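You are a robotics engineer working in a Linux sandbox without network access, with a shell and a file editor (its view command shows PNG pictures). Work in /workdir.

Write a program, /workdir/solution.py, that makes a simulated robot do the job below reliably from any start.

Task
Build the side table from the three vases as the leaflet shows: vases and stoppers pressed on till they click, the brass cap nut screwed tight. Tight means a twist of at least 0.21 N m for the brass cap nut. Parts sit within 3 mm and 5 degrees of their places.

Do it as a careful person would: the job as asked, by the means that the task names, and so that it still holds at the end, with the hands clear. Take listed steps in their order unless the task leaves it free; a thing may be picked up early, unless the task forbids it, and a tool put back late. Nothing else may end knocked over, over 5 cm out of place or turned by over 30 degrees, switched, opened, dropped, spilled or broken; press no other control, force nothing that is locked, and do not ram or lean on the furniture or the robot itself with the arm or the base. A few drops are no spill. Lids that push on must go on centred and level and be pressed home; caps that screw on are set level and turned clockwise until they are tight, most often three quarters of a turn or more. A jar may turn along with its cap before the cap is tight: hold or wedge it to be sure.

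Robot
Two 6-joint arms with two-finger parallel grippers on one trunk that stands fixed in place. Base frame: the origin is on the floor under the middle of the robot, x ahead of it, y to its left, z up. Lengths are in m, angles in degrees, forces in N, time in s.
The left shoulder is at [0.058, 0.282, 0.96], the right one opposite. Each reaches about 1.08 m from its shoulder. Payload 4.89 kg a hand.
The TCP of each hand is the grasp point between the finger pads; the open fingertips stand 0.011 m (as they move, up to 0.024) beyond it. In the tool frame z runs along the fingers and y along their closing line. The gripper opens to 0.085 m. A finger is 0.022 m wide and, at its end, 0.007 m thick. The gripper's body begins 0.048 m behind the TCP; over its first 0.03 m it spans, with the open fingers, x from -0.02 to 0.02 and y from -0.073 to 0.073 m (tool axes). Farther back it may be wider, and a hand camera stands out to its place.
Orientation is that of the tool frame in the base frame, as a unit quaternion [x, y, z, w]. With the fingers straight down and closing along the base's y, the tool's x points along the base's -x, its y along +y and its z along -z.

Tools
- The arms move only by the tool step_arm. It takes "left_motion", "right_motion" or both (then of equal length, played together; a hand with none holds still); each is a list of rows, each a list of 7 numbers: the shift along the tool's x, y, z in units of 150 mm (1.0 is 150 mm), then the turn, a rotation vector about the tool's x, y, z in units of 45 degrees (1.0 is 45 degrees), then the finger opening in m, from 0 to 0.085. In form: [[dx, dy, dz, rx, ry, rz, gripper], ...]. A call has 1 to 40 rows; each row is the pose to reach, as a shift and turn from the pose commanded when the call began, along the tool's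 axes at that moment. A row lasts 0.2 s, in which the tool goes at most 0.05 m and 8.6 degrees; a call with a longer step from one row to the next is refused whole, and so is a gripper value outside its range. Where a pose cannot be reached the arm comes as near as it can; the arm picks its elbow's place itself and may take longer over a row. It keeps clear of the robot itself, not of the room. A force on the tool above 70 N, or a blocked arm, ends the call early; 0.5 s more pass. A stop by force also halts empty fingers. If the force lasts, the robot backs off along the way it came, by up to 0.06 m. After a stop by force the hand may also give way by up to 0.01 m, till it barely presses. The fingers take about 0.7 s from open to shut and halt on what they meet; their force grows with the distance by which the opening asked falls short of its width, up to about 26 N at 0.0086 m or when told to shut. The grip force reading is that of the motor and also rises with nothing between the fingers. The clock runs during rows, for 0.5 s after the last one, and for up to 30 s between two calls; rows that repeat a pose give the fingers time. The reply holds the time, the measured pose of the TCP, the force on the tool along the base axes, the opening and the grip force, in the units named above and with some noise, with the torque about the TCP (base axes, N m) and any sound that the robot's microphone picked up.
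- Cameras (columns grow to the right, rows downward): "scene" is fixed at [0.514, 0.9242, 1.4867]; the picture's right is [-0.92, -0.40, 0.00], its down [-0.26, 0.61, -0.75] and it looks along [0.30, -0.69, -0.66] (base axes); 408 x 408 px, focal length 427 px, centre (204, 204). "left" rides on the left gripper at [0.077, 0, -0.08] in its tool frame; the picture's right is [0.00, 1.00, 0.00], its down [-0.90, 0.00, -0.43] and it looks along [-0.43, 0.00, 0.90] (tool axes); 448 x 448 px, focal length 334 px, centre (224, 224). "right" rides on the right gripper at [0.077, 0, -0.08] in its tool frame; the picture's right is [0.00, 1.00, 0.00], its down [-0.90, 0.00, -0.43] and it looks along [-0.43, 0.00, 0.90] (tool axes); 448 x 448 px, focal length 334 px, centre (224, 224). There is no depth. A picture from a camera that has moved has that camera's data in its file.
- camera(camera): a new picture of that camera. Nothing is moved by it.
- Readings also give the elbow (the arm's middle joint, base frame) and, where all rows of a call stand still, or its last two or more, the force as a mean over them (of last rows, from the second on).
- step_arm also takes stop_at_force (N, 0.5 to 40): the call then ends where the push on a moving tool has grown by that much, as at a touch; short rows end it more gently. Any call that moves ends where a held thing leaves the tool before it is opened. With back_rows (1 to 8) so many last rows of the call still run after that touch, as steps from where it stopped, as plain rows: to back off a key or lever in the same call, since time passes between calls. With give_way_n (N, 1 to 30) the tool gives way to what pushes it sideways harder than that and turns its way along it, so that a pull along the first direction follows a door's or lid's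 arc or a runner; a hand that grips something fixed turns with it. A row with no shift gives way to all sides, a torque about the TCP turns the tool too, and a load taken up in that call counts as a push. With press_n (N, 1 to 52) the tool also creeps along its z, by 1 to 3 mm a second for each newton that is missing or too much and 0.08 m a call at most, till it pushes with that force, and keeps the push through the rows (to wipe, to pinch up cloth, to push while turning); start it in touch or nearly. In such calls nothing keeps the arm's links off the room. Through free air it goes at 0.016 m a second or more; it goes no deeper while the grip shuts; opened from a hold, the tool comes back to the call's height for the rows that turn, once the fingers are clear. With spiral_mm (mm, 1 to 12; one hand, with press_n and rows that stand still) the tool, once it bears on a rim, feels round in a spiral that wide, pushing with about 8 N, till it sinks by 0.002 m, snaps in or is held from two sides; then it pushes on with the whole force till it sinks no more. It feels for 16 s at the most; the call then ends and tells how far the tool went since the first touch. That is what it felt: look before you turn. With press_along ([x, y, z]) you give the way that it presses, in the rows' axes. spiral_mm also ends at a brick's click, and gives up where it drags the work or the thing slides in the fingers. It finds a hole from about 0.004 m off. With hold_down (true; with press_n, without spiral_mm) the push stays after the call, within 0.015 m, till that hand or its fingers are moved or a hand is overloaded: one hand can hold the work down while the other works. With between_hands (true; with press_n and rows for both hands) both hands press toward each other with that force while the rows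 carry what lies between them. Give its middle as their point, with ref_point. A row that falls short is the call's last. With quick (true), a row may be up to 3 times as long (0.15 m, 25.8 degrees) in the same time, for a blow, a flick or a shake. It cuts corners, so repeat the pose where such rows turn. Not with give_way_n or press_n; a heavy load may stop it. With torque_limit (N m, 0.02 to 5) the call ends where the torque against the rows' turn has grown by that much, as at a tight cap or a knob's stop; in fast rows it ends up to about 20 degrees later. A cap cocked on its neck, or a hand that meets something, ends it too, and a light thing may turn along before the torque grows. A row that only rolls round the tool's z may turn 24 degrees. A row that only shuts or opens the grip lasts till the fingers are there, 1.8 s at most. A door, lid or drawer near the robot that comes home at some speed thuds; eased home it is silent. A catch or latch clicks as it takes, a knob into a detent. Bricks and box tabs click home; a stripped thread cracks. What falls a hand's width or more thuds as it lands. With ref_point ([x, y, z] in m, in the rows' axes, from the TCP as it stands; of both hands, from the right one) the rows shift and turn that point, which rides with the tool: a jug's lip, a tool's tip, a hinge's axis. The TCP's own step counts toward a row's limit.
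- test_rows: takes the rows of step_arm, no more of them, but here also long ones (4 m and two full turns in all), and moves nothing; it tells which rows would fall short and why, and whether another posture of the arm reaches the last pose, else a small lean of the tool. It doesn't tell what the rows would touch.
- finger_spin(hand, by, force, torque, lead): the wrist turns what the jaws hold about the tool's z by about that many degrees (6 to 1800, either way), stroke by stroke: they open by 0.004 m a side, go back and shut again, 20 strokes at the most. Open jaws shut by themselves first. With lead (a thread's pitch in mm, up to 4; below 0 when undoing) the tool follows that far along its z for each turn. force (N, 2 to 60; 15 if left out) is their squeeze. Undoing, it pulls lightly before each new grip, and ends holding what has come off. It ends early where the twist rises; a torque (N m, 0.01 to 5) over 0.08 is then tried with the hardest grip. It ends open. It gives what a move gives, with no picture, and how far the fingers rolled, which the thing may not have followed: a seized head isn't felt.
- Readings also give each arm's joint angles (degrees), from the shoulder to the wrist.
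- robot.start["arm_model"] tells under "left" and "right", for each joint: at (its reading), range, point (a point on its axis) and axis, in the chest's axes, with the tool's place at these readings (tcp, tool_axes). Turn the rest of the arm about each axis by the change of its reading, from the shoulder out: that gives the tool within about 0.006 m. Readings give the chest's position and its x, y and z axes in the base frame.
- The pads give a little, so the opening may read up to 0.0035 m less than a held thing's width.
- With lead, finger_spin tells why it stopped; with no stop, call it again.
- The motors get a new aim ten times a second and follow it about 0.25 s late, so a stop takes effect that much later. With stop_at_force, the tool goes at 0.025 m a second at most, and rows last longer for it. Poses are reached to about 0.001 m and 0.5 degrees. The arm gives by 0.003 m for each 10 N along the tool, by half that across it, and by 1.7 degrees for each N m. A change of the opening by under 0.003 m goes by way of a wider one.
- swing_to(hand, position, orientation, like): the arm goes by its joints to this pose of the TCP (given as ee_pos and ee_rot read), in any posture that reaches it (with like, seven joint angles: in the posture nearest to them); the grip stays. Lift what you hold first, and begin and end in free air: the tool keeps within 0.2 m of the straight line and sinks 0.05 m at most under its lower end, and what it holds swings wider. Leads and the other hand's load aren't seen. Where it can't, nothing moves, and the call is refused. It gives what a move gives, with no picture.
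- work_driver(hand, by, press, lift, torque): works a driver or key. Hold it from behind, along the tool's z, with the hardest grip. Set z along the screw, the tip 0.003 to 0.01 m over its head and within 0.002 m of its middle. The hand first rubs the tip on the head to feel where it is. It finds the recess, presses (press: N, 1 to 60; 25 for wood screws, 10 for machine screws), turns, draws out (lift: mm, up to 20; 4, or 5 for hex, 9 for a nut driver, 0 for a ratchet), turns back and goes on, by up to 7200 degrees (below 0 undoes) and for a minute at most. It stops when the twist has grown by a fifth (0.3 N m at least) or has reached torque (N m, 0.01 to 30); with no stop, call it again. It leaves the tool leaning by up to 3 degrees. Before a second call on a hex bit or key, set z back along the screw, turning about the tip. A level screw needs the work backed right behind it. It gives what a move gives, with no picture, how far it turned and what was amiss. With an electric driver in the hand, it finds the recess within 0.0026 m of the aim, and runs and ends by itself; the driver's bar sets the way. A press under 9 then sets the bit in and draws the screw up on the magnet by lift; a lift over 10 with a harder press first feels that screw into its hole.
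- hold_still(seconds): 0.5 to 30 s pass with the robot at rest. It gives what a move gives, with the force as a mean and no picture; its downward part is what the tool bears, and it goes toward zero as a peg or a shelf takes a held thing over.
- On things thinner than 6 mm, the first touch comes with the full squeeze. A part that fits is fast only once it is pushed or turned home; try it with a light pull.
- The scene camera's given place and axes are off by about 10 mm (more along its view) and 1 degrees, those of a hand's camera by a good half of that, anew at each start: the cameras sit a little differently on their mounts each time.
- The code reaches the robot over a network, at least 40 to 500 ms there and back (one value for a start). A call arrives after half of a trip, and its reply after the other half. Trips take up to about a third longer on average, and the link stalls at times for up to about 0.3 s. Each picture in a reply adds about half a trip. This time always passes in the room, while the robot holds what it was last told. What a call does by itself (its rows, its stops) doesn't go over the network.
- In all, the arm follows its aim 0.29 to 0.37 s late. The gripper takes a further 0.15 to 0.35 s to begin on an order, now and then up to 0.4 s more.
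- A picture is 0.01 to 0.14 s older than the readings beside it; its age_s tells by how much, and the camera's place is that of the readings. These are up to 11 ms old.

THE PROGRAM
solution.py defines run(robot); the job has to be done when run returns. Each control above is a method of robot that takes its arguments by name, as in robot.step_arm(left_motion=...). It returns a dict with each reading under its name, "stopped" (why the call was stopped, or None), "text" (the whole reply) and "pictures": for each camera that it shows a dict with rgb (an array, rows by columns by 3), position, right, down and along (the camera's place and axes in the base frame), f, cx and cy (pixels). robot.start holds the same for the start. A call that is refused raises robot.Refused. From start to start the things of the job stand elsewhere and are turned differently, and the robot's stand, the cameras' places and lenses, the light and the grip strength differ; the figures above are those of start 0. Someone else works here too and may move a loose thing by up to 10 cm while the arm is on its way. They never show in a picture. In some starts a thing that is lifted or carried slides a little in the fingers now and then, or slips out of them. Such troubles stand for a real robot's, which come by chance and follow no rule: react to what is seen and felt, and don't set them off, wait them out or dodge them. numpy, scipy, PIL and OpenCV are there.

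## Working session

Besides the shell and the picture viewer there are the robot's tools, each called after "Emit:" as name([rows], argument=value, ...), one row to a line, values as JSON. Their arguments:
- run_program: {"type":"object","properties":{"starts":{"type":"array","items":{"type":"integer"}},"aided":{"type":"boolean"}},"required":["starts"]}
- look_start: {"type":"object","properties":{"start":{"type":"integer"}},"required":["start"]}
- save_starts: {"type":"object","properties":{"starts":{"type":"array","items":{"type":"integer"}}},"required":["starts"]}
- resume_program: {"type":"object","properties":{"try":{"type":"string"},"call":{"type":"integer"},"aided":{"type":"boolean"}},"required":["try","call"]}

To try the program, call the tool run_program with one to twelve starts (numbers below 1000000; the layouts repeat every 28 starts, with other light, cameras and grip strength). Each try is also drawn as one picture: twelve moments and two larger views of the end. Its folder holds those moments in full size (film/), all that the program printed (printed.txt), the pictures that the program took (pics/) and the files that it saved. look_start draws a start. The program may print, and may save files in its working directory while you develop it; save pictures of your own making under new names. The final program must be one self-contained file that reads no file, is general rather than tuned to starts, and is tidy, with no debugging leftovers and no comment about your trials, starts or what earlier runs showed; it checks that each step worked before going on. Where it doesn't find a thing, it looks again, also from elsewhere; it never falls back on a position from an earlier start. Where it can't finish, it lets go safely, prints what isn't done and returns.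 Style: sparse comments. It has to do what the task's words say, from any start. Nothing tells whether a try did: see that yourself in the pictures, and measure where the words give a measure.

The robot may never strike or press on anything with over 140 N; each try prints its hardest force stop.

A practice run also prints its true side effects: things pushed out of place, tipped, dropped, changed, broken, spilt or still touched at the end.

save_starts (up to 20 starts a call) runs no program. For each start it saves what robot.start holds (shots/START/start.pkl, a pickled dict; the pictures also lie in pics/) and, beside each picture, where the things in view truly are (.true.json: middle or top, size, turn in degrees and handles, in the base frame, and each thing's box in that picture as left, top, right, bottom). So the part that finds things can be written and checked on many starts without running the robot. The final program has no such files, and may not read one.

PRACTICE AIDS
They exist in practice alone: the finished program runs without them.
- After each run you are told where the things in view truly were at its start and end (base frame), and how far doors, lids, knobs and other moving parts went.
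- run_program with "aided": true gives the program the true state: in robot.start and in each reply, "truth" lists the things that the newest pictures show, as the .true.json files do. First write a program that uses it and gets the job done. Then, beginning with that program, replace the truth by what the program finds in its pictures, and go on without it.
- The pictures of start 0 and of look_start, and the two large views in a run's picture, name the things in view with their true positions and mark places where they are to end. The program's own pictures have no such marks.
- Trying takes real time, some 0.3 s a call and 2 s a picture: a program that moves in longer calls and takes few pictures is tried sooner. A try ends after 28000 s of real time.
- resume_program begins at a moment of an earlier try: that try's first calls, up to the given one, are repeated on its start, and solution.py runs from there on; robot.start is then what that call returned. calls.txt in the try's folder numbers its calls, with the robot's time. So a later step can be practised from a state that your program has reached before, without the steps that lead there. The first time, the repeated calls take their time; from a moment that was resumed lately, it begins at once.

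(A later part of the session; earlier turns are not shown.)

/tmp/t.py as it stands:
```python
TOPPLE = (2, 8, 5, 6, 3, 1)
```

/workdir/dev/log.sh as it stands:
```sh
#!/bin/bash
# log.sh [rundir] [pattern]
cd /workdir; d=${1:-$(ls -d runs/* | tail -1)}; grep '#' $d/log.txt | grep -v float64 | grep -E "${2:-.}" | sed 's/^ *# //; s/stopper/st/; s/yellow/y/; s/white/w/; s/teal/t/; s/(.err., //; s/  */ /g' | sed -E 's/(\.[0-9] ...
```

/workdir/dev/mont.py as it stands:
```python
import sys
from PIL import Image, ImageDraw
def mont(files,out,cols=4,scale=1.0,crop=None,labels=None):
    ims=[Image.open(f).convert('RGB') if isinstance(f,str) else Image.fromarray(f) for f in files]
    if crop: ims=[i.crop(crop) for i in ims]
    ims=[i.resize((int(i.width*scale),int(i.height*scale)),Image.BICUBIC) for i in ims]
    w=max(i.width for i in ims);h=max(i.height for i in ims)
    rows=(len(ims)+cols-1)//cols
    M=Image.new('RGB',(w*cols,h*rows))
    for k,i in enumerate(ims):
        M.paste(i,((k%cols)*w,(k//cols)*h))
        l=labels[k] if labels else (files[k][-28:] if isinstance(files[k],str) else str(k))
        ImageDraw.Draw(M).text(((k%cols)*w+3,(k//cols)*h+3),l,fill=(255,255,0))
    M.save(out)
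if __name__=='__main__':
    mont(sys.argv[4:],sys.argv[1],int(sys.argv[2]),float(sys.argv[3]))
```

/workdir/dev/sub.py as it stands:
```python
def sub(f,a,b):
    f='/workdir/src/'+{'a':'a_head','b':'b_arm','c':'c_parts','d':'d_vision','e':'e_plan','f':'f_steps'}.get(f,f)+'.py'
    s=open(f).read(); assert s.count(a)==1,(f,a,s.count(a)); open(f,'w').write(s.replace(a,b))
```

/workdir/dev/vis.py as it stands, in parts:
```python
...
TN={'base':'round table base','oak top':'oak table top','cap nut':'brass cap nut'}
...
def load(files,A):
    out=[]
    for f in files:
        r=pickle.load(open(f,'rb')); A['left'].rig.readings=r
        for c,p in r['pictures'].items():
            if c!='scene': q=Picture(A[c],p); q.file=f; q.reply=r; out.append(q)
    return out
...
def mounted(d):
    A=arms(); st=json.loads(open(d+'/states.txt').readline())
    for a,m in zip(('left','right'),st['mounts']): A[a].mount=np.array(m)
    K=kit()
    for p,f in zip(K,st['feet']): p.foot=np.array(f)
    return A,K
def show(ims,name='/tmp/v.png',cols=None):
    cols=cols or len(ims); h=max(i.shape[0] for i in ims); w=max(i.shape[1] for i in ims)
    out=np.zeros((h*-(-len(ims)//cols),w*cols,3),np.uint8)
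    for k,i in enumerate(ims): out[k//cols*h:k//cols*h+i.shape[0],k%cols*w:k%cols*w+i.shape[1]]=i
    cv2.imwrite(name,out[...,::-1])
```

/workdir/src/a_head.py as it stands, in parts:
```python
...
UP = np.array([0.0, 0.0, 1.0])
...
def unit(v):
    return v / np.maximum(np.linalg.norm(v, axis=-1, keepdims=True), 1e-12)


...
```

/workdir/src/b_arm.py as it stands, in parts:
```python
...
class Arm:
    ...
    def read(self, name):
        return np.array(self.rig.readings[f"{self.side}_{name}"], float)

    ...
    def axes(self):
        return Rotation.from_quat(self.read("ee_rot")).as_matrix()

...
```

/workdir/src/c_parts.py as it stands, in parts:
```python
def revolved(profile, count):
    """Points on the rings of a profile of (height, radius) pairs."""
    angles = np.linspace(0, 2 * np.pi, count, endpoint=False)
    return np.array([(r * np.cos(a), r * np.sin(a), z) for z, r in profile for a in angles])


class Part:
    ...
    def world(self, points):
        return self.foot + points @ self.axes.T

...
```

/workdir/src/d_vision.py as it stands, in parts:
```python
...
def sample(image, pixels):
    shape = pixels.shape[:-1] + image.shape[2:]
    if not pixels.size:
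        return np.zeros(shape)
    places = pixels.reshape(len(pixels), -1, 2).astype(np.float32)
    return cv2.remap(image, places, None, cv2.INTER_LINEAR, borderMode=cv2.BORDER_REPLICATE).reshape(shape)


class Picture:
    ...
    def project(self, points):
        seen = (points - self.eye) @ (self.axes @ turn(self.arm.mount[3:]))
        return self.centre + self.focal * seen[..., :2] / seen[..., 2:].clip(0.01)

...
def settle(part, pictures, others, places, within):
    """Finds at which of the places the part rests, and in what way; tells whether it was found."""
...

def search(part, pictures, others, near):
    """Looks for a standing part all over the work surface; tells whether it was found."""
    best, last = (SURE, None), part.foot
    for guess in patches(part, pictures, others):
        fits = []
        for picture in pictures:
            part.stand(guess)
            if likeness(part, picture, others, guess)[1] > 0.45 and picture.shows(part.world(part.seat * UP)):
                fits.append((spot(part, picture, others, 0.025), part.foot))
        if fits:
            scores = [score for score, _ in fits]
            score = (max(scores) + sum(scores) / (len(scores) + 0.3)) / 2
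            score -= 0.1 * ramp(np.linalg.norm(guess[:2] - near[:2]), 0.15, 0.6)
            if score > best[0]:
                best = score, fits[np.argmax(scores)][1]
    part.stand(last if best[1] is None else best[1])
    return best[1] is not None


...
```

Emit:
run_program(starts=[0,18,23,25], aided=true)

```text
start 0: the program ran to its end; ended at 791 s after 385 calls; force stops 0; side effects: none; picture: runs/027_start0/film.png
truly, at the start (base frame, m): round table base middle [0.822, 0.285, 0.763], turned -102.0 degrees; oak table top middle [0.75, 0.55, 0.796], turned -90.0 degrees; white vase middle [0.882, 0.056, 0.806], turned -89.0 degrees; white stopper middle [0.64, 0.049, 0.762], turned -59.0 degrees; teal vase middle [0.853, -0.084, 0.799], turned 159.0 degrees; teal stopper middle [0.732, -0.081, 0.762], turned 115.0 degrees; yellow vase middle [0.751, 0.089, 0.792], turned -8.0 degrees; yellow stopper middle [0.644, -0.047, 0.764], turned 60.0 degrees; brass cap nut middle [0.658, 0.134, 0.748], turned -55.0 degrees
truly, at the end (base frame, m): round table base middle [0.822, 0.285, 0.763], turned -102.0 degrees; oak table top middle [0.75, 0.55, 0.796], turned -90.0 degrees; white vase middle [0.885, 0.1, 0.806], turned -93.0 degrees; white stopper middle [0.629, 0.066, 0.762], turned -71.0 degrees; teal vase middle [0.878, -0.061, 0.799], turned -155.0 degrees; teal stopper middle [0.73, -0.082, 0.762], turned 117.0 degrees; yellow vase middle [0.751, -0.016, 0.778], turned -30.0 degrees; yellow stopper middle [0.645, -0.048, 0.764], turned 42.0 degrees; brass cap nut middle [0.661, 0.129, 0.756], turned -115.0 degrees

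start 18: the program ran to its end; ended at 906 s after 478 calls; force stops 0; side effects: none; picture: runs/027_start18/film.png
truly, at the start (base frame, m): round table base middle [0.891, 0.197, 0.763], turned -91.0 degrees; oak table top middle [0.85, 0.45, 0.796], turned -90.0 degrees; white vase middle [1.017, -0.027, 0.806], turned -71.0 degrees; white stopper middle [0.733, 0.007, 0.762], turned 78.0 degrees; teal vase middle [0.915, -0.211, 0.799], turned -72.0 degrees; teal stopper middle [0.815, -0.096, 0.762], turned -164.0 degrees; yellow vase middle [0.854, 0.007, 0.792], turned -20.0 degrees; yellow stopper middle [0.776, -0.208, 0.764], turned 166.0 degrees; brass cap nut middle [0.699, -0.224, 0.748], turned 30.0 degrees; leaflet middle [1.102, 0.317, 0.887], turned -89.0 degrees
truly, at the end (base frame, m): round table base middle [0.891, 0.197, 0.763], turned -91.0 degrees; oak table top middle [0.85, 0.45, 0.796], turned -90.0 degrees; white vase middle [0.937, -0.087, 0.795], turned -115.0 degrees; white stopper middle [0.738, 0.027, 0.762], turned -38.0 degrees; teal vase middle [0.913, -0.183, 0.799], turned 36.0 degrees; teal stopper middle [0.815, -0.096, 0.762], turned -164.0 degrees; yellow vase middle [0.912, 0.018, 0.781], turned -89.0 degrees; leaflet middle [1.102, 0.317, 0.887], turned -89.0 degrees

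start 23: the program ran to its end; ended at 1343 s after 544 calls; force stops 0; side effects: none; picture: runs/027_start23/film.png
truly, at the start (base frame, m): round table base middle [0.75, 0.135, 0.763], turned -96.0 degrees; oak table top middle [0.75, 0.4, 0.796], turned -90.0 degrees; white vase middle [0.908, -0.069, 0.806], turned -72.0 degrees; white stopper middle [0.64, -0.156, 0.762], turned -120.0 degrees; teal vase middle [0.905, -0.227, 0.799], turned 112.0 degrees; teal stopper middle [0.636, -0.25, 0.762], turned -82.0 degrees; yellow vase middle [0.752, -0.051, 0.792], turned -78.0 degrees; yellow stopper middle [0.736, -0.263, 0.764], turned 67.0 degrees; brass cap nut middle [0.639, -0.045, 0.748], turned -27.0 degrees; leaflet middle [0.984, 0.246, 0.887], turned -87.0 degrees
truly, at the end (base frame, m): round table base middle [0.75, 0.135, 0.763], turned -96.0 degrees; oak table top middle [0.75, 0.4, 0.796], turned -90.0 degrees; white vase middle [0.939, -0.104, 0.81], turned -89.0 degrees; white stopper middle [0.651, -0.125, 0.762], turned 79.0 degrees; teal vase middle [0.919, -0.206, 0.799], turned -168.0 degrees; teal stopper middle [0.636, -0.25, 0.762], turned -82.0 degrees; yellow vase middle [0.771, -0.167, 0.792], turned 43.0 degrees; yellow stopper middle [0.723, -0.291, 0.764], turned 133.0 degrees; brass cap nut middle [0.64, -0.044, 0.749], turned -155.0 degrees; leaflet middle [0.984, 0.246, 0.887], turned -87.0 degrees

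start 25: the program ran to its end; ended at 1041 s after 373 calls; force stops 0; side effects: vt vase3 broken; picture: runs/027_start25/film.png
truly, at the start (base frame, m): round table base middle [0.752, 0.197, 0.763], turned -86.0 degrees; oak table top middle [0.75, 0.5, 0.796], turned -90.0 degrees; white vase middle [0.961, 0.058, 0.806], turned 125.0 degrees; white stopper middle [0.805, 0.01, 0.762], turned -56.0 degrees; teal vase middle [0.921, -0.12, 0.799], turned 23.0 degrees; teal stopper middle [0.67, -0.075, 0.762], turned 171.0 degrees; yellow vase middle [0.703, -0.185, 0.792], turned 173.0 degrees; yellow stopper middle [0.719, 0.044, 0.764], turned -9.0 degrees; brass cap nut middle [0.603, -0.116, 0.748], turned -134.0 degrees; leaflet middle [0.994, 0.389, 0.887], turned -85.0 degrees
truly, at the end (base frame, m): round table base middle [0.752, 0.197, 0.763], turned -86.0 degrees; oak table top middle [0.75, 0.5, 0.796], turned -90.0 degrees; white vase middle [0.988, 0.082, 0.806], turned 129.0 degrees; white stopper middle [0.775, -0.082, 0.762], turned -52.0 degrees; teal vase middle [0.978, -0.195, 0.782], turned 33.0 degrees; teal stopper middle [0.67, -0.075, 0.762], turned 171.0 degrees; yellow vase middle [1.015, 8.222, -59.956], turned 114.0 degrees; yellow stopper middle [0.65, 0.057, 0.764], turned -30.0 degrees; brass cap nut middle [0.603, -0.116, 0.748], turned 25.0 degrees; leaflet middle [0.994, 0.389, 0.887], turned -85.0 degrees
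```

```bash
cd /workdir; for d in runs/027*; do echo == $d; dev/log.sh $d 'DROP|FAILED|found|righting|lifted|turned|hold|UPRIGHT|TROUBLE' 130; done
```

```text
== runs/027_start0
DROP w st 49.7949 [0.1, -0.1, -0.1], 50, -116.0)
found w st 0 [-0.2, 0.6, 0.5], 0, -71.0)
UPRIGHT w st [-0.2, 0.6, 0.5], 0, -71.0)
DROP cap nut 80.1023 [-0.2, -0.1, -0.9], 80, 102.0)
found cap nut 180 [0.5, 1.0, -1.0], 180, -44.0)
righting cap nut 180 90 13.3 right [ 45. 46.3 180. ]
lifted 179.4884 [0.1, 1.2, -0.2], 179, -44.0)
turned 89.8141 [1.1, -0.6, -1.3], 90, 124.0)
hold cap nut 0.78 moved [2.0756 2.7897 0.2837] tilt [48.648 28.2173] [3.3, 1.8, -2.6], 90, 124.0)
found cap nut 85 [0.4, 0.1, -0.7], 85, 126.0)
righting cap nut 85 0 12.1 left [ 64.509 -30.363 211.1272]
lifted 86.1168 [-2.4, -0.7, -0.4], 85, 126.0)
turned 0.0240 [0.6, -0.5, -2.1], 1, -36.0)
hold cap nut 0.83 moved [ 0.0132 -0.0922 0.6989] tilt [0.1938 1.13 ] [0.6, -0.4, -1.4], 1, -36.0)
found cap nut 180 [-0.3, -0.0, 0.0], 0, -37.0)
righting cap nut 180 90 10.8 left [ -60. 53.8 -180. ]
lifted 179.4908 [-2.5, -0.4, -0.9], 1, -36.0)
turned 89.7557 [0.7, 2.1, 0.2], 90, -104.0)
hold cap nut 0.7 moved [ 8.0907 -3.5418 -0.2023] tilt [ 55.2053 -14.8634] [8.7, -1.6, -0.6], 90, -104.0)
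turned 89.9145 [9.4, -2.2, 0.4], 94, -98.0)
hold cap nut 0.79 moved [ 0.0482 -0.678 -0.1636] tilt [ 55.6399 -13.6673] [9.5, -2.8, 0.3], 94, -98.0)
found cap nut 93 [1.1, -0.5, 0.3], 85, -115.0)
TROUBLE it does not stand up
found cap nut 93 [1.2, -0.5, 0.2], 85, -115.0)
TROUBLE no hand can set the cap nut upright
found cap nut 94 [1.1, -0.4, 0.2], 85, -115.0)
TROUBLE no hand can set the cap nut upright
TOPPLE FAILED the right hand met something
found y vase 108 [0.2, -0.3, 0.5], 106, -20.0)
TROUBLE no hand can set the y vase upright
found y vase 108 [0.4, -0.1, 0.3], 106, -20.0)
TROUBLE no hand can set the y vase upright
found y vase 108 [0.2, -0.3, 0.4], 106, -20.0)
TROUBLE no hand can set the y vase upright
DROP y st 50.1231 [1.1, -0.2, 0.2], 50, -32.0)
found y st 130 [0.3, 0.3, 0.3], 131, 10.0)
righting y st 130 53 8.1 right [ 69.7897 41.1023 173.8809]
lifted 129.5236 [-0.7, 1.0, 0.2], 130, 9.0)
turned 52.7026 [0.0, -0.1, -0.1], 54, 76.0)
hold y st 0.76 moved [ 1.137 0.4446 -0.3887] tilt [41.8612 16.8499] [0.9, 0.4, -0.2], 54, 76.0)
found y st 54 [1.6, 0.4, -0.5], 54, 33.0)
righting y st 54 0 7.3 right [ 36.8675 4.7089 165.7587]
lifted 54.1436 [0.5, 0.4, -1.4], 54, 34.0)
turned 0.2121 [1.0, 0.7, -0.7], 0, 42.0)
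hold y st 1.0 moved [ 0.233 1.2048 -2.1361] tilt [-0.9385 -0.4384] [0.9, 1.7, -1.9], 0, 42.0)
found y st 0 [-0.2, 1.1, 0.5], 0, 42.0)
UPRIGHT y st [-0.2, 1.1, 0.5], 0, 42.0)
TOPPLE FAILED the right hand met something
found t vase 0 [0.4, 0.5, -0.2], 0, -155.0)
found y vase 110 [0.3, 0.6, 0.4], 106, -30.0)
UPRIGHT t vase [0.4, 0.5, -0.2], 0, -155.0)
found y vase 110 [0.2, 0.8, 0.6], 106, -30.0)
TOPPLE FAILED the right hand met something
found w vase 0 [0.5, 0.6, 0.0], 0, -93.0)
UPRIGHT w vase [0.5, 0.6, 0.0], 0, -93.0)
== runs/027_start18
DROP w st 50.0651 [0.6, -0.2, -0.4], 50, -18.0)
found w st 0 [-0.8, -0.4, 0.5], 0, -38.0)
UPRIGHT w st [-0.8, -0.4, 0.5], 0, -38.0)
TOPPLE FAILED it slipped out of the fingers
found cap nut 180 [-1.4, -0.1, 0.0], 0, 28.0)
righting cap nut 180 90 9.0 right [ 90. 53.8 180. ]
lifted 179.8859 [-0.2, -1.7, -0.6], 0, 28.0)
turned 89.7785 [0.7, 0.1, 1.2], 87, 96.0)
hold cap nut 0.87 moved [ 3.8518 -0.4551 -1.4567] tilt [56.2028 5.1857] [4.4, -0.4, -1.7], 87, 96.0)
found cap nut 92 [1.9, -0.1, -0.4], 85, 97.0)
righting cap nut 92 0 15.3 right [ 31.6992 -29.9652 -149.1871]
lifted 92.5685 [2.6, 0.3, 0.2], 85, 96.0)
turned 0.3406 [-0.4, -0.1, 3.0], 178, 56.0)
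hold cap nut 0.58 moved [ 0.8015 -0.5561 -0.4222] tilt [-8.4541 3.5849] [-0.7, -0.1, 2.5], 178, 56.0)
found cap nut 180 [0.0, -0.5, -1.0], 180, 55.0)
righting cap nut 180 90 9.0 right [ 90. 53.8 180. ]
lifted 179.5771 [0.2, -0.2, -0.9], 179, 55.0)
turned 89.7005 [1.4, 0.2, 0.1], 90, 97.0)
hold cap nut 0.99 moved [ 0.3807 -0.3455 -0.6757] tilt [57.0197 5.6085] [1.8, -0.1, -0.6], 90, 97.0)
found cap nut 90 [-1.2, -0.6, -0.3], 90, 97.0)
TROUBLE it does not stand up
found cap nut 90 [-0.8, -0.4, -0.6], 90, 97.0)
righting cap nut 90 0 13.4 right [ 35.25 -27.5701 -146.3561]
lifted 89.9759 [-0.6, 0.6, 0.2], 90, 97.0)
turned 0.1457 [0.0, 0.2, -0.8], 2, 24.0)
hold cap nut 0.85 moved [-0.1751 -0.2104 0.3126] tilt [-0.8952 0.5648] [-0.3, 0.0, -0.5], 2, 24.0)
found cap nut 180 [-1.5, -0.4, 0.0], 0, 24.0)
righting cap nut 180 90 9.0 right [ 90. 53.8 180. ]
TROUBLE it slipped out of the fingers
found cap nut 180 [-1.6, -0.7, 0.0], 0, 26.0)
righting cap nut 180 90 9.0 right [ 90. 53.8 180. ]
lifted 179.4150 [-0.2, -0.8, -0.7], 1, 26.0)
turned 90.0855 [0.3, 0.2, 0.7], 90, 96.0)
hold cap nut 0.89 moved [ 1.3903 -0.0123 -0.8018] tilt [57.0342 5.4684] [1.7, 0.1, -0.1], 90, 96.0)
found cap nut 93 [1.0, -0.5, -0.4], 85, 98.0)
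righting cap nut 93 0 14.8 right [ 32.1395 -30.2858 -149.3713]
lifted 93.1293 [2.3, -0.2, 0.3], 85, 96.0)
turned 0.2147 [0.1, 0.8, 2.2], 178, 56.0)
hold cap nut 0.6 moved [ 0.7458 -0.5835 0.0367] tilt [-8.139 3.6141] [-0.3, 0.8, 2.1], 178, 56.0)
found cap nut 180 [-0.4, -0.8, -1.0], 180, 55.0)
righting cap nut 180 90 9.0 right [ 90. 53.8 180. ]
lifted 179.3993 [0.3, -0.6, 0.2], 179, 56.0)
turned 89.9652 [0.5, -0.1, 0.7], 90, 95.0)
hold cap nut 0.94 moved [ 0.6769 -1.0674 -1.0097] tilt [57.0485 5.3173] [1.1, -1.1, -0.3], 90, 95.0)
found cap nut 90 [-0.7, -0.9, -0.5], 90, 95.0)
TROUBLE it does not stand up
DROP y vase 50.0259 [-3.6, -0.4, 3.3], 45, -9.0)
found y vase 110 [0.1, -1.5, 0.5], 112, -140.0)
TROUBLE no hand can set the y vase upright
found y vase 110 [0.2, -1.7, 0.5], 112, -140.0)
TROUBLE no hand can set the y vase upright
found y vase 111 [-0.2, -1.6, 0.8], 112, -140.0)
TROUBLE no hand can set the y vase upright
DROP y st 49.8817 [0.1, 0.4, 1.0], 50, 24.0)
found y st 91 [0.2, -0.0, -1.4], 90, -14.0)
righting y st 91 53 8.8 right [ 76.247 9.635 179.8961]
TROUBLE the right hand met something
found y st 90 [-0.4, -0.5, -0.8], 90, -14.0)
righting y st 90 53 8.7 right [ 75.7603 8.6644 180.1462]
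TROUBLE the right hand met something
found y st 90 [-0.3, -0.6, -0.6], 90, -14.0)
righting y st 90 53 8.6 right [ 75.4546 8.5754 179.8096]
TROUBLE the right hand met something
TOPPLE FAILED the right hand met something
found t vase 0 [0.0, -0.4, -0.2], 0, 35.0)
found y st 53 [-0.7, -0.6, 0.5], 53, 103.0)
UPRIGHT t vase [0.0, -0.4, -0.2], 0, 35.0)
TOPPLE FAILED the right hand met something
TROUBLE the w vase is nowhere to be seen
TROUBLE the w vase is nowhere to be seen
TROUBLE the w vase is nowhere to be seen
== runs/027_start23
DROP w st 50.0908 [0.0, 0.6, 0.6], 50, 168.0)
found w st 46 [-0.2, -0.5, 0.6], 47, 151.0)
righting w st 46 0 7.6 right [101.8252 20.4118 174.4251]
lifted 46.4542 [-0.6, 0.2, 1.0], 47, 151.0)
turned 0.3931 [-0.3, 0.1, 1.0], 1, 79.0)
hold w st 0.92 moved [-0.051 -1.3676 1.1841] tilt [1.0996 0.228 ] [-1.1, -1.1, 2.2], 1, 79.0)
found w st 0 [-0.0, -0.3, 0.5], 0, 79.0)
UPRIGHT w st [-0.0, -0.3, 0.5], 0, 79.0)
DROP cap nut 80.2103 [0.2, -0.0, 0.4], 80, -154.0)
found cap nut 180 [-0.9, -0.7, 0.0], 0, -106.0)
righting cap nut 180 90 9.1 left [ 30. 46.3 180. ]
TROUBLE it is not where it was
found cap nut 180 [-0.8, -0.7, 0.0], 0, -108.0)
righting cap nut 180 90 10.0 right [-60. -46.3 0. ]
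lifted 179.9550 [-0.2, -1.0, -0.9], 0, -109.0)
turned 89.9313 [0.1, 0.3, 0.9], 90, -66.0)
hold cap nut 0.86 moved [ 2.5035 1.6091 -1.2197] tilt [52.0434 23.7641] [2.6, 1.9, 0.1], 90, -65.0)
found cap nut 92 [2.1, 0.6, -0.4], 85, -63.0)
righting cap nut 92 0 14.3 left [ 50.4193 -29.8521 211.0736]
lifted 92.2970 [3.0, 0.5, 0.5], 85, -68.0)
turned 0.0678 [-0.8, -0.4, 2.3], 177, -94.0)
hold cap nut 0.61 moved [ 0.4941 0.9115 -0.0124] tilt [-6.9721 -4.3636] [-1.3, -0.1, 2.2], 177, -94.0)
found cap nut 180 [1.1, -0.2, -1.0], 180, -94.0)
righting cap nut 180 90 8.8 left [ 15. 46.3 180. ]
lifted 180.0 [0.8, 0.3, -0.9], 179, -94.0)
turned 90.2594 [0.7, 0.0, -0.3], 90, 61.0)
hold cap nut 0.97 moved [ 0.3671 -0.1557 1.1375] tilt [ 49.8847 -27.0714] [1.0, -0.1, -0.2], 90, 61.0)
found cap nut 85 [0.2, 0.5, -0.7], 85, 64.0)
TROUBLE it does not stand up
found cap nut 85 [-0.0, 0.3, -0.6], 85, 64.0)
righting cap nut 85 0 12.0 left [-29.4584 -19.2839 -0.1154]
lifted 85.3746 [-0.5, 0.6, -0.5], 85, 64.0)
turned 0.4480 [0.4, -0.1, -0.9], 1, 114.0)
hold cap nut 0.85 moved [7.3083 0.353 2.3492] tilt [-4.1619 0.4635] [7.2, 0.3, 0.4], 1, 114.0)
turned 0.3503 [6.8, 0.2, 1.0], 3, 114.0)
hold cap nut 0.88 moved [ 0.3133 -0.0442 -0.8609] tilt [ 0.2392 -0.0784] [7.1, 0.2, 0.2], 3, 114.0)
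found cap nut 180 [-0.6, -0.5, 0.0], 0, 114.0)
righting cap nut 180 90 8.8 left [ -45. 46.3 -180. ]
lifted 179.2903 [0.6, -0.0, -0.0], 1, 118.0)
turned 90.0701 [0.3, 0.1, -0.2], 89, -89.0)
hold cap nut 0.97 moved [ 2.2444 -1.0706 0.2926] tilt [ 50.3375 -27.3668] [2.5, -0.9, 0.1], 89, -89.0)
found cap nut 93 [1.1, -1.2, 0.8], 85, -105.0)
righting cap nut 93 0 15.2 left [-28.4438 -19.0685 0.0549]
lifted 92.7685 [1.1, -0.2, 1.4], 85, -106.0)
turned 0.3059 [-1.6, 0.5, 0.6], 178, -156.0)
hold cap nut 0.86 moved [-1.8762 -0.2484 -0.3843] tilt [-0.7131 0.2966] [-3.5, 0.2, 0.2], 178, -156.0)
found cap nut 180 [0.4, -0.3, -1.0], 180, -155.0)
TROUBLE it does not stand up
DROP y vase 49.8293 [-3.6, 9.5, 8.6], 35, -163.0)
found y vase 108 [-1.4, 0.0, -0.1], 106, 169.0)
found y st 0 [-0.1, 0.4, 0.5], 0, 64.0)
righting y vase 108 0 7.7 right [78.6608 34.3038 -0.696 ]
TROUBLE it is not where it was
found y vase 107 [-0.1, -0.3, -0.2], 106, 169.0)
righting y vase 107 0 8.0 right [85.4226 33.6144 0.2567]
lifted 107.0601 [-0.4, -1.2, 5.5], 99, 174.0)
turned 0.3174 [2.4, -5.6, -0.5], 9, 43.0)
hold y vase 0.96 moved [-2.3201 4.8061 0.8404] tilt [ 1.6065 -4.058 ] [1.8, -3.4, 0.2], 9, 43.0)
turned 0.0188 [1.1, -4.2, 0.1], 4, 43.0)
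hold y vase 0.99 moved [-2.3277 5.5759 -0.4477] tilt [ 1.1394 -2.9266] [0.8, -1.2, -0.4], 4, 43.0)
turned 0.2862 [0.7, -0.6, 0.3], 1, 43.0)
hold y vase 0.99 moved [-0.4392 1.5361 -0.6346] tilt [ 0.2537 -0.8691] [0.3, -0.7, -0.4], 1, 43.0)
found y vase 0 [0.6, 0.0, -0.4], 0, 43.0)
UPRIGHT y vase [0.6, 0.0, -0.4], 0, 43.0)
DROP y st 49.8177 [0.3, -0.5, 0.3], 50, 107.0)
found y st 130 [0.4, -0.1, -0.3], 131, -43.0)
righting y st 130 53 12.3 right [-67.9652 26.685 -11.2736]
lifted 129.3526 [0.5, -0.3, -0.2], 130, -43.0)
turned 53.1353 [-0.6, 1.1, -0.5], 54, 136.0)
hold y st 0.96 moved [ 0.3972 -0.3754 0.4009] tilt [-45.5319 0.4111] [-0.1, 0.7, 0.1], 54, 136.0)
found y st 54 [-0.0, 0.2, 0.2], 54, 134.0)
righting y st 54 0 7.2 right [11.9625 10.0303 11.8584]
lifted 53.2157 [-0.9, 0.1, 0.2], 53, 134.0)
turned 0.3797 [-0.2, 0.0, 0.8], 1, 133.0)
hold y st 0.95 moved [ 0.7281 0.9594 -1.4491] tilt [-0.5466 -0.7193] [0.3, 0.8, -0.6], 1, 133.0)
found y st 0 [0.6, -0.2, 0.5], 0, 133.0)
UPRIGHT y st [0.6, -0.2, 0.5], 0, 133.0)
TOPPLE FAILED the right hand met something
found t vase 0 [0.6, -0.7, -0.2], 0, -168.0)
UPRIGHT t vase [0.6, -0.7, -0.2], 0, -168.0)
TOPPLE FAILED it slipped out of the fingers
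TROUBLE the w vase is nowhere to be seen
TROUBLE the w vase is nowhere to be seen
TROUBLE the w vase is nowhere to be seen
== runs/027_start25
DROP w st 49.8012 [-0.7, 0.6, 0.2], 50, -19.0)
found w st 0 [-1.2, 0.2, 0.5], 0, -52.0)
UPRIGHT w st [-1.2, 0.2, 0.5], 0, -52.0)
DROP cap nut 80.0770 [1.2, 0.8, -0.1], 80, 51.0)
found cap nut 180 [0.3, 0.5, -1.0], 180, 42.0)
righting cap nut 180 90 8.5 right [ 60. 38.8 180. ]
lifted 179.1721 [-0.5, -0.6, -0.6], 180, 38.0)
turned 89.9260 [0.8, 0.3, 0.4], 90, 105.0)
hold cap nut 0.92 moved [ 1.2164 0.3533 -0.8371] tilt [54.7976 16.3357] [2.0, 0.6, 0.1], 90, 105.0)
found cap nut 87 [-0.5, -0.2, -0.7], 85, 93.0)
righting cap nut 87 0 9.9 right [ 15.7462 -20.6238 -0.1686]
lifted 86.8237 [-0.6, 0.2, -0.6], 85, 93.0)
turned 0.3145 [0.4, 1.1, -0.9], 2, 25.0)
hold cap nut 0.92 moved [ 1.8936 -0.8635 -0.1615] tilt [-1.0158 -0.3362] [2.1, 0.2, -0.1], 2, 25.0)
found cap nut 0 [-0.2, 0.3, 0.0], 0, 25.0)
UPRIGHT cap nut [-0.2, 0.3, 0.0], 0, 25.0)
DROP y vase 49.9576 [4.4, 8.3, 8.3], 36, 84.0)
TROUBLE the y vase is nowhere to be seen
TROUBLE the y vase is nowhere to be seen
TROUBLE the y vase is nowhere to be seen
DROP y st 50.1885 [-1.0, -0.3, -1.0], 50, 86.0)
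found y st 130 [-0.6, 0.5, -0.2], 131, 34.0)
righting y st 130 53 9.4 right [ -18.6994 41.1386 -175.8218]
lifted 129.4160 [0.3, 0.8, -0.6], 130, 34.0)
turned 53.0750 [0.3, -0.1, 0.6], 54, -41.0)
hold y st 0.76 moved [ 0.0794 0.1168 -0.5296] tilt [40.4066 22.1353] [0.5, -0.0, -0.1], 54, -41.0)
found y st 54 [0.8, 0.8, -0.6], 54, -41.0)
righting y st 54 0 7.2 left [ 31.2744 -17.5282 185.1951]
lifted 53.1676 [-0.2, -0.7, -0.4], 53, -40.0)
turned 0.4690 [0.2, -0.3, -1.2], 1, -30.0)
hold y st 0.99 moved [-0.9348 -0.3842 -0.2336] tilt [1.8902 1.3126] [0.2, -0.2, -0.5], 1, -30.0)
found y st 0 [0.1, -0.0, 0.5], 0, -30.0)
UPRIGHT y st [0.1, -0.0, 0.5], 0, -30.0)
DROP t vase 50.3159 [-18.9, 0.4, 10.5], 34, 8.0)
TROUBLE the t vase is nowhere to be seen
TROUBLE the t vase is nowhere to be seen
TROUBLE the t vase is nowhere to be seen
TOPPLE FAILED the right hand met something
found w vase 0 [0.2, 0.5, 0.0], 0, 129.0)
UPRIGHT w vase [0.2, 0.5, 0.0], 0, 129.0)
```

```bash
cd /workdir
cat > dev/nutset.py <<'E'
exec(open('/workdir/dev/vis.py').read())
def cases(pat,name='cap nut'):
    for d in sorted(glob.glob('runs/'+pat+'*')):
        A,K=mounted(d); last=[]
        for l in open(d+'/log.txt'):
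            if ' camera ' in l: last.append('%s/shot%03d.pkl'%(d,int(l.split()[0])))
            if '# found '+name in l:
                Q=load(last[-4:],A); t=[t for t in Q[-1].reply['truth'] if t['name']==TN.get(name,name)][0]
                yield d,A,K,Q,t
if __name__=='__main__':
    ims={0:[],90:[],180:[]}
    for d,A,K,Q,t in cases('027'):
        k=round(t['tilt']/90)*90
        if sum(1 for i in ims[k] if i[0]==d)>=(2 if k!=90 else 4): continue
        for q in Q[2:]:
            u,v=q.project(np.array(t['centre'])).astype(int)
            ims[k].append((d,cv2.resize((q.rgb[v-40:v+40,u-40:u+40]*255).astype(np.uint8),None,fx=2,fy=2,interpolation=cv2.INTER_CUBIC)))
    show([i[1] for k in (0,180,90) for i in ims[k]],cols=8)
E
python3 dev/nutset.py
```

```text
(no output)
```

View /tmp/v.png

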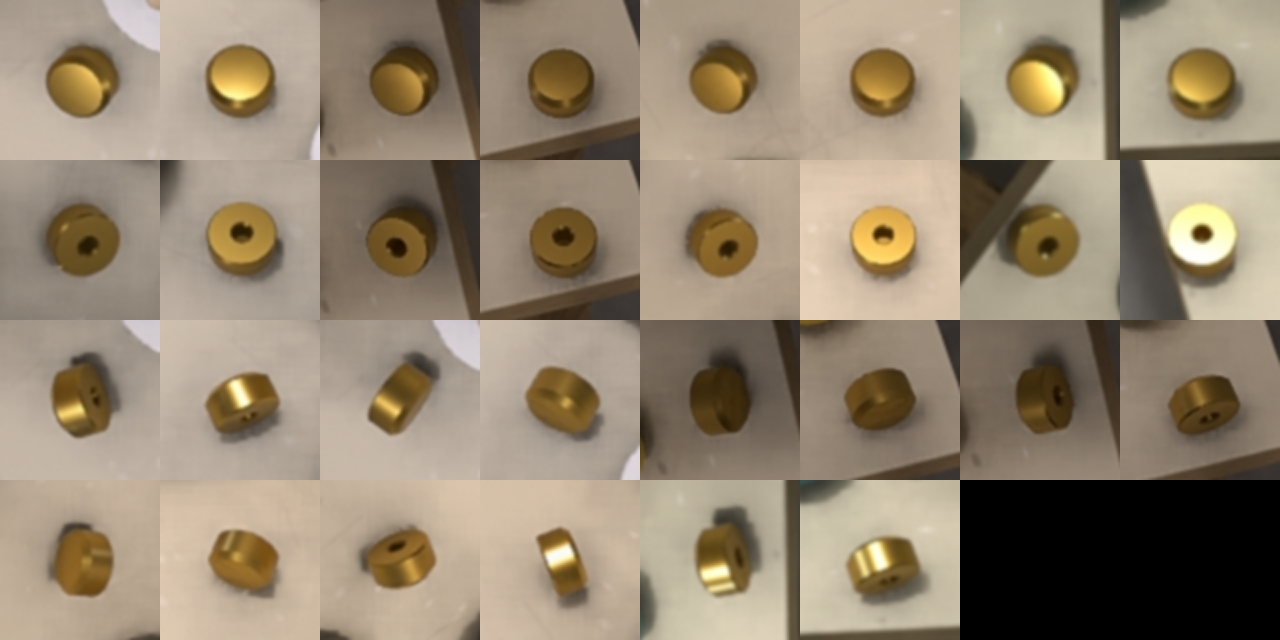

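```bash
cd /workdir; python3 - <<'E'
exec(open('dev/sub.py').read())
sub('d','''def search(part''','''def mind_hole(nut, pictures):
    """The nut's outline is much the same either way round, so its dark hole decides."""
    picture, way = max(itertools.product(pictures, (1, -1)),
                       key=lambda sight: sight[1] * unit(sight[0].eye - nut.foot) @ nut.axes[:, 2])
    rings = revolved([(nut.seat * (way > 0), radius) for radius in (0.001, 0.003, 0.008)], 12)
    light = sample(picture.tones, picture.project(nut.world(rings)))[:, 0]
    note('hole', way, np.percentile(light[:24], 25) / np.median(light[24:]))  # DEV
    if (np.percentile(light[:24], 25) < 0.82 * np.median(light[24:])) == (way > 0):
        nut.foot, nut.axes = nut.world(nut.seat * UP), nut.axes * [1, -1, -1]


def search(part''')
E
python3 - <<'E'
__name__='x'
exec(open('/workdir/dev/nutset.py').read())
def note(*a):
    if a[0]=='hole': print('%.2f'%a[2],end=':')
for d,A,K,Q,t in cases('027'):
    p=K[8]; settle(p,Q[2:],[],[np.r_[t['centre'][:2],p.rest]],0.009); mind_hole(p,Q[2:]); print('%d/%d'%(t['tilt'],p.lean),end='  ')
print()
ims=[]
for d,name,k in (('runs/027_start25','teal vase',3),('runs/027_start18','white vase',1),('runs/027_start23','white vase',1)):
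    A,K=mounted(d); last=[]
    for l in open(d+'/log.txt'):
        if ' camera ' in l: last.append('%s/shot%03d.pkl'%(d,int(l.split()[0])))
        if name+' is nowhere' in l: break
    Q=load(last[-7:-5],A)
    print([t for t in Q[0].reply['truth'] if t['name']==name])
    ims+=[(q.rgb*255).astype(np.uint8) for q in Q]
show(ims[::2]+ims[1::2],cols=3)
E
grep -m1 -B40 "teal vase is nowhere" runs/027_start25/log.txt | grep settle | sort -k7 -n | tail -3
```

```text
0.20:180/180  0.59:85/85  1.02:0/0  1.00:85/86  1.00:85/86  1.00:85/86  0.99:0/0  0.95:85/87  0.29:180/180  0.46:90/89  0.39:90/89  0.99:0/0  1.05:0/0  0.98:85/87  0.27:180/180  0.38:90/89  1.01:0/0  1.01:0/0  1.02:85/87  0.21:180/180  0.31:85/85  0.37:85/85  1.02:0/0  0.98:85/87  0.20:180/180  0.18:180/180  0.50:85/86  1.00:0/0  
[{'name': 'teal vase', 'centre': [0.978, -0.195, 0.782], 'size': [0.098, 0.098, 0.118], 'yaw': 33.0, 'tilt': 120, 'foot_top_z': [0.698, 0.866]}]
[{'name': 'white vase', 'centre': [1.018, -0.027, 0.806], 'size': [0.11, 0.11, 0.132], 'yaw': -71.0, 'tilt': 0, 'foot_top_z': [0.74, 0.872]}]
[{'name': 'white vase', 'centre': [0.939, -0.104, 0.81], 'size': [0.11, 0.11, 0.132], 'yaw': -89.0, 'tilt': 10, 'foot_top_z': [0.734, 0.885]}]
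   # settle teal vase 95 93 0.5 [ 0.9782 -0.18    0.7861]
   # settle teal vase 110 110 0.51 [ 0.9779 -0.1815  0.7865]
   # settle teal vase 95 93 0.51 [ 0.9783 -0.1799  0.786 ]
```

View /tmp/v.png

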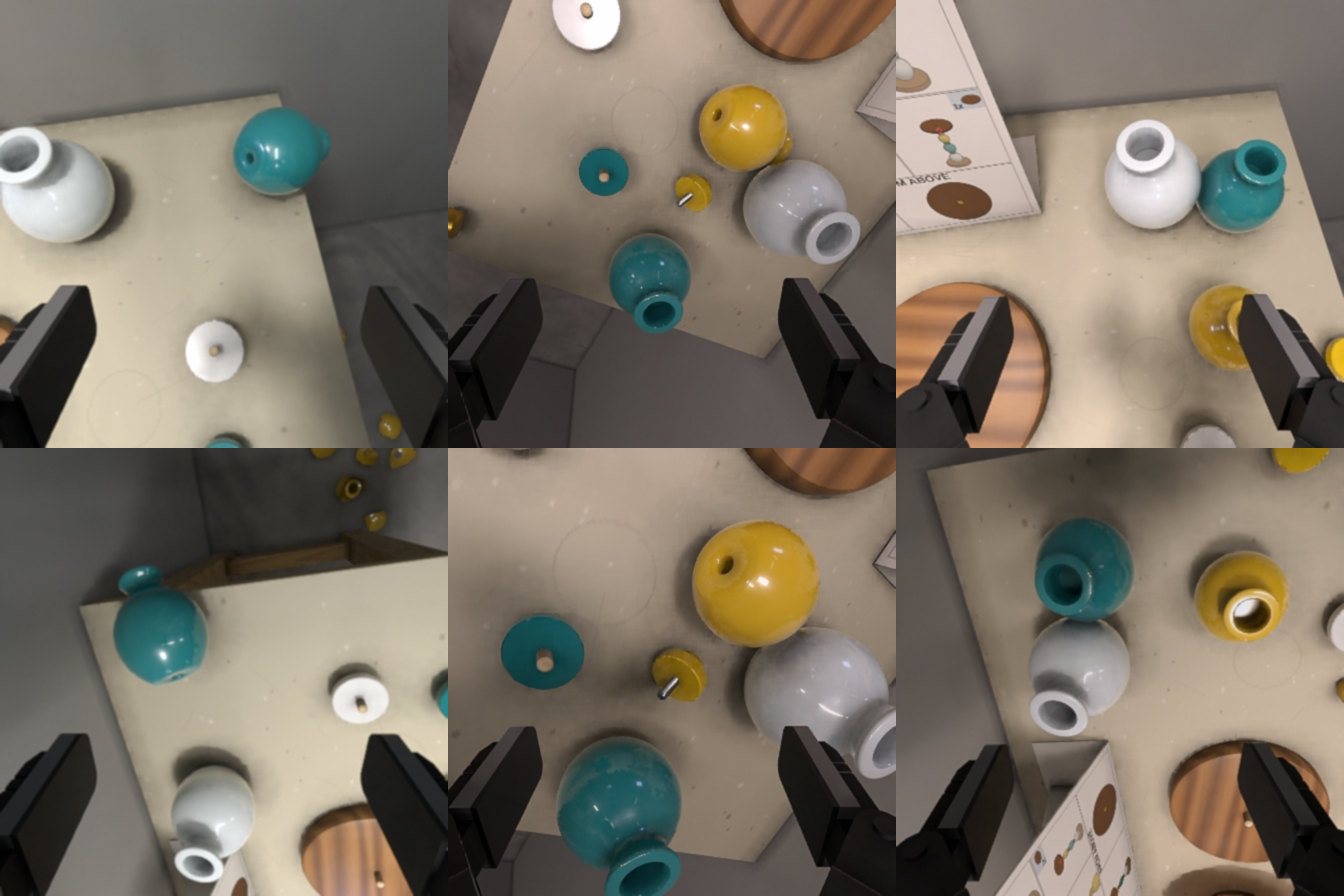

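```bash
cd /workdir; n=$(grep -n -m1 "white vase is nowhere" runs/027_start18/log.txt | cut -d: -f1); head -$n runs/027_start18/log.txt | tail -150 | grep -v "settle.* 0\.[0-4]" | tail -14 | cut -c1-120; echo; n=$(grep -n -m1 "righting yellow stopper" runs/027_start18/log.txt | cut -d: -f1); sed -n "$n,$((n+9))p" runs/027_start18/log.txt | cut -c1-200; ls -d runs/*start10; for d in runs/*start10; do grep -B4 "left the tool" $d/log.txt | cut -c1-150; done
```

```text
   # spot white vase 0.83 ('err', [-1.1, -0.6, 0.5], 0, -71.0)
450 881.4 step_arm {'right_motion': 6, 'stop_at_force': 5} [1.0117, -0.032, 0.8737] F [0.2, 0.0, -0.2] T [0.03, -0.01, 0
451 881.4 camera {'camera': 'right'} [1.0117, -0.032, 0.8737] F [0.2, 0.0, -0.2] T [0.03, -0.01, 0.02] w 0.0814  {'taken
   # spot white vase 0.8 ('err', [-1.2, -0.5, 0.7], 0, -71.0)
452 884.1 step_arm {'right_motion': 2} [1.0114, -0.0318, 0.8739] F [-0.1, 0.2, 0.8] T [-0.01, -0.07, 0.0] w 0.0541  
453 885.9 step_arm {'right_motion': 5} [1.012, -0.0303, 0.9028] F [-0.2, 0.1, -3.9] T [-0.05, 0.02, -0.02] w 0.0541  
454 891.1 step_arm {'right_motion': 20} [1.0179, -0.0577, 0.8972] F [-0.2, -0.1, -3.3] T [-0.17, 0.13, 0.02] w 0.0519  
455 895.9 step_arm {'right_motion': 20} [1.0226, -0.0823, 0.895] F [-1.0, 0.0, -3.3] T [0.02, 0.12, 0.02] w 0.0519  
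456 897.8 step_arm {'right_motion': 5, 'stop_at_force': 5} [1.0221, -0.0837, 0.8757] F [1.1, -0.1, -2.1] T [-0.01, 0.01,
   # TOPPLE FAILED the right hand met something
457 899.6 step_arm {'right_motion': 4, 'stop_at_force': 5} [1.0233, -0.0842, 0.8955] F [-0.2, 0.8, -3.0] T [0.03, 0.14, 
458 901.9 step_arm {'right_motion': 10} [1.0157, -0.0523, 0.9079] F [-1.5, 0.8, 0.2] T [-0.01, -0.07, 0.02] w 0.0 stoppe
459 903.8 step_arm {'right_motion': 2} [1.0163, -0.0539, 0.9081] F [0.8, 0.7, -0.6] T [-0.01, 0.02, 0.02] w 0.0818  
   # TROUBLE the white vase is nowhere to be seen

   # righting yellow stopper 91 53 8.8 right [ 76.247    9.635  179.8961]
362 710.5 step_arm {'right_motion': 16} [0.8003, -0.1117, 1.0006] F [0.7, 0.6, 0.0] T [-0.04, 0.01, 0.01] w 0.0724  
363 714.5 step_arm {'right_motion': 16} [0.8188, -0.1232, 0.9759] F [-0.4, -0.2, 0.2] T [-0.02, 0.02, -0.02] w 0.0724  
364 718.5 step_arm {'right_motion': 16} [0.9154, -0.1304, 0.8397] F [0.1, -0.4, 0.8] T [-0.04, 0.02, -0.02] w 0.0724  
365 718.5 camera {'camera': 'right'} [0.9154, -0.1304, 0.8397] F [0.1, -0.4, 0.8] T [-0.04, 0.02, -0.02] w 0.0724  {'taken': ''}
   # spot yellow stopper 0.72 ('err', [-0.4, -0.2, -1.5], 90, -14.0)
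366 721.1 step_arm {'right_motion': 5, 'stop_at_force': 5} [0.9122, -0.1274, 0.803] F [0.7, 1.1, -0.2] T [0.0, 0.01, 0.01] w 0.0724  
367 721.1 camera {'camera': 'right'} [0.9122, -0.1274, 0.803] F [0.7, 1.1, -0.2] T [0.0, 0.01, 0.01] w 0.0724  {'taken': ''}
   # spot yellow stopper 0.79 ('err', [-0.3, -0.2, -1.6], 90, -14.0)
368 723.2 step_arm {'right_motion': 5, 'stop_at_force': 5} [0.9151, -0.1227, 0.7839] F [-1.5, 0.3, 1.2] T [-0.08, -0.03, -0.03] w 0.0724 stopped in row 4 (right hand): the force on the tool changed by
runs/021_start10
runs/023_start10
runs/024_start10
119 231.6 step_arm {'right_motion': 2, 'stop_at_force': 5} [0.6562, -0.036, 0.8467] F [-0.1, -0.4, -0.3] T [0.0, 0.03, 0.04] w 0.0693  
120 231.6 camera {'camera': 'right'} [0.6562, -0.036, 0.8467] F [-0.1, -0.4, -0.3] T [0.0, 0.03, 0.04] w 0.0693  {'taken': ''}
   # spot yellow vase 0.9 ('err', [0.8, -0.5, -0.1], 0, -84.0)
121 234.2 step_arm {'right_motion': 2} [0.6563, -0.0361, 0.847] F [-0.4, 0.4, 0.4] T [-0.02, -0.01, -0.03] w 0.0434  
122 236.4 step_arm {'right_motion': 5} [0.6573, -0.0369, 0.8765] F [0.3, -0.2, 0.1] T [0.03, 0.0, -0.03] w 0.0001 stopped in row 5 (right hand): the h
90 180.2 camera {'camera': 'right'} [0.8771, -0.2478, 0.8614] F [-0.4, 0.0, -0.2] T [-0.04, 0.0, -0.01] w 0.076  {'taken': ''}
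   # spot teal vase 0.85 ('err', [0.6, -0.7, 0.1], 0, -2.0)
91 182.9 step_arm {'right_motion': 2} [0.8769, -0.2479, 0.8615] F [0.5, 0.2, 0.3] T [-0.03, 0.01, -0.03] w 0.0494  
92 184.6 step_arm {'right_motion': 5} [0.8777, -0.2485, 0.8911] F [-0.9, 0.2, -3.2] T [0.01, 0.0, 0.02] w 0.0494  
93 186.8 step_arm {'right_motion': 17} [0.8515, -0.2207, 1.0159] F [0.1, -0.7, -1.3] T [0.12, 0.02, 0.09] w 0.0 stopped in row 8 (right hand): the hel
```

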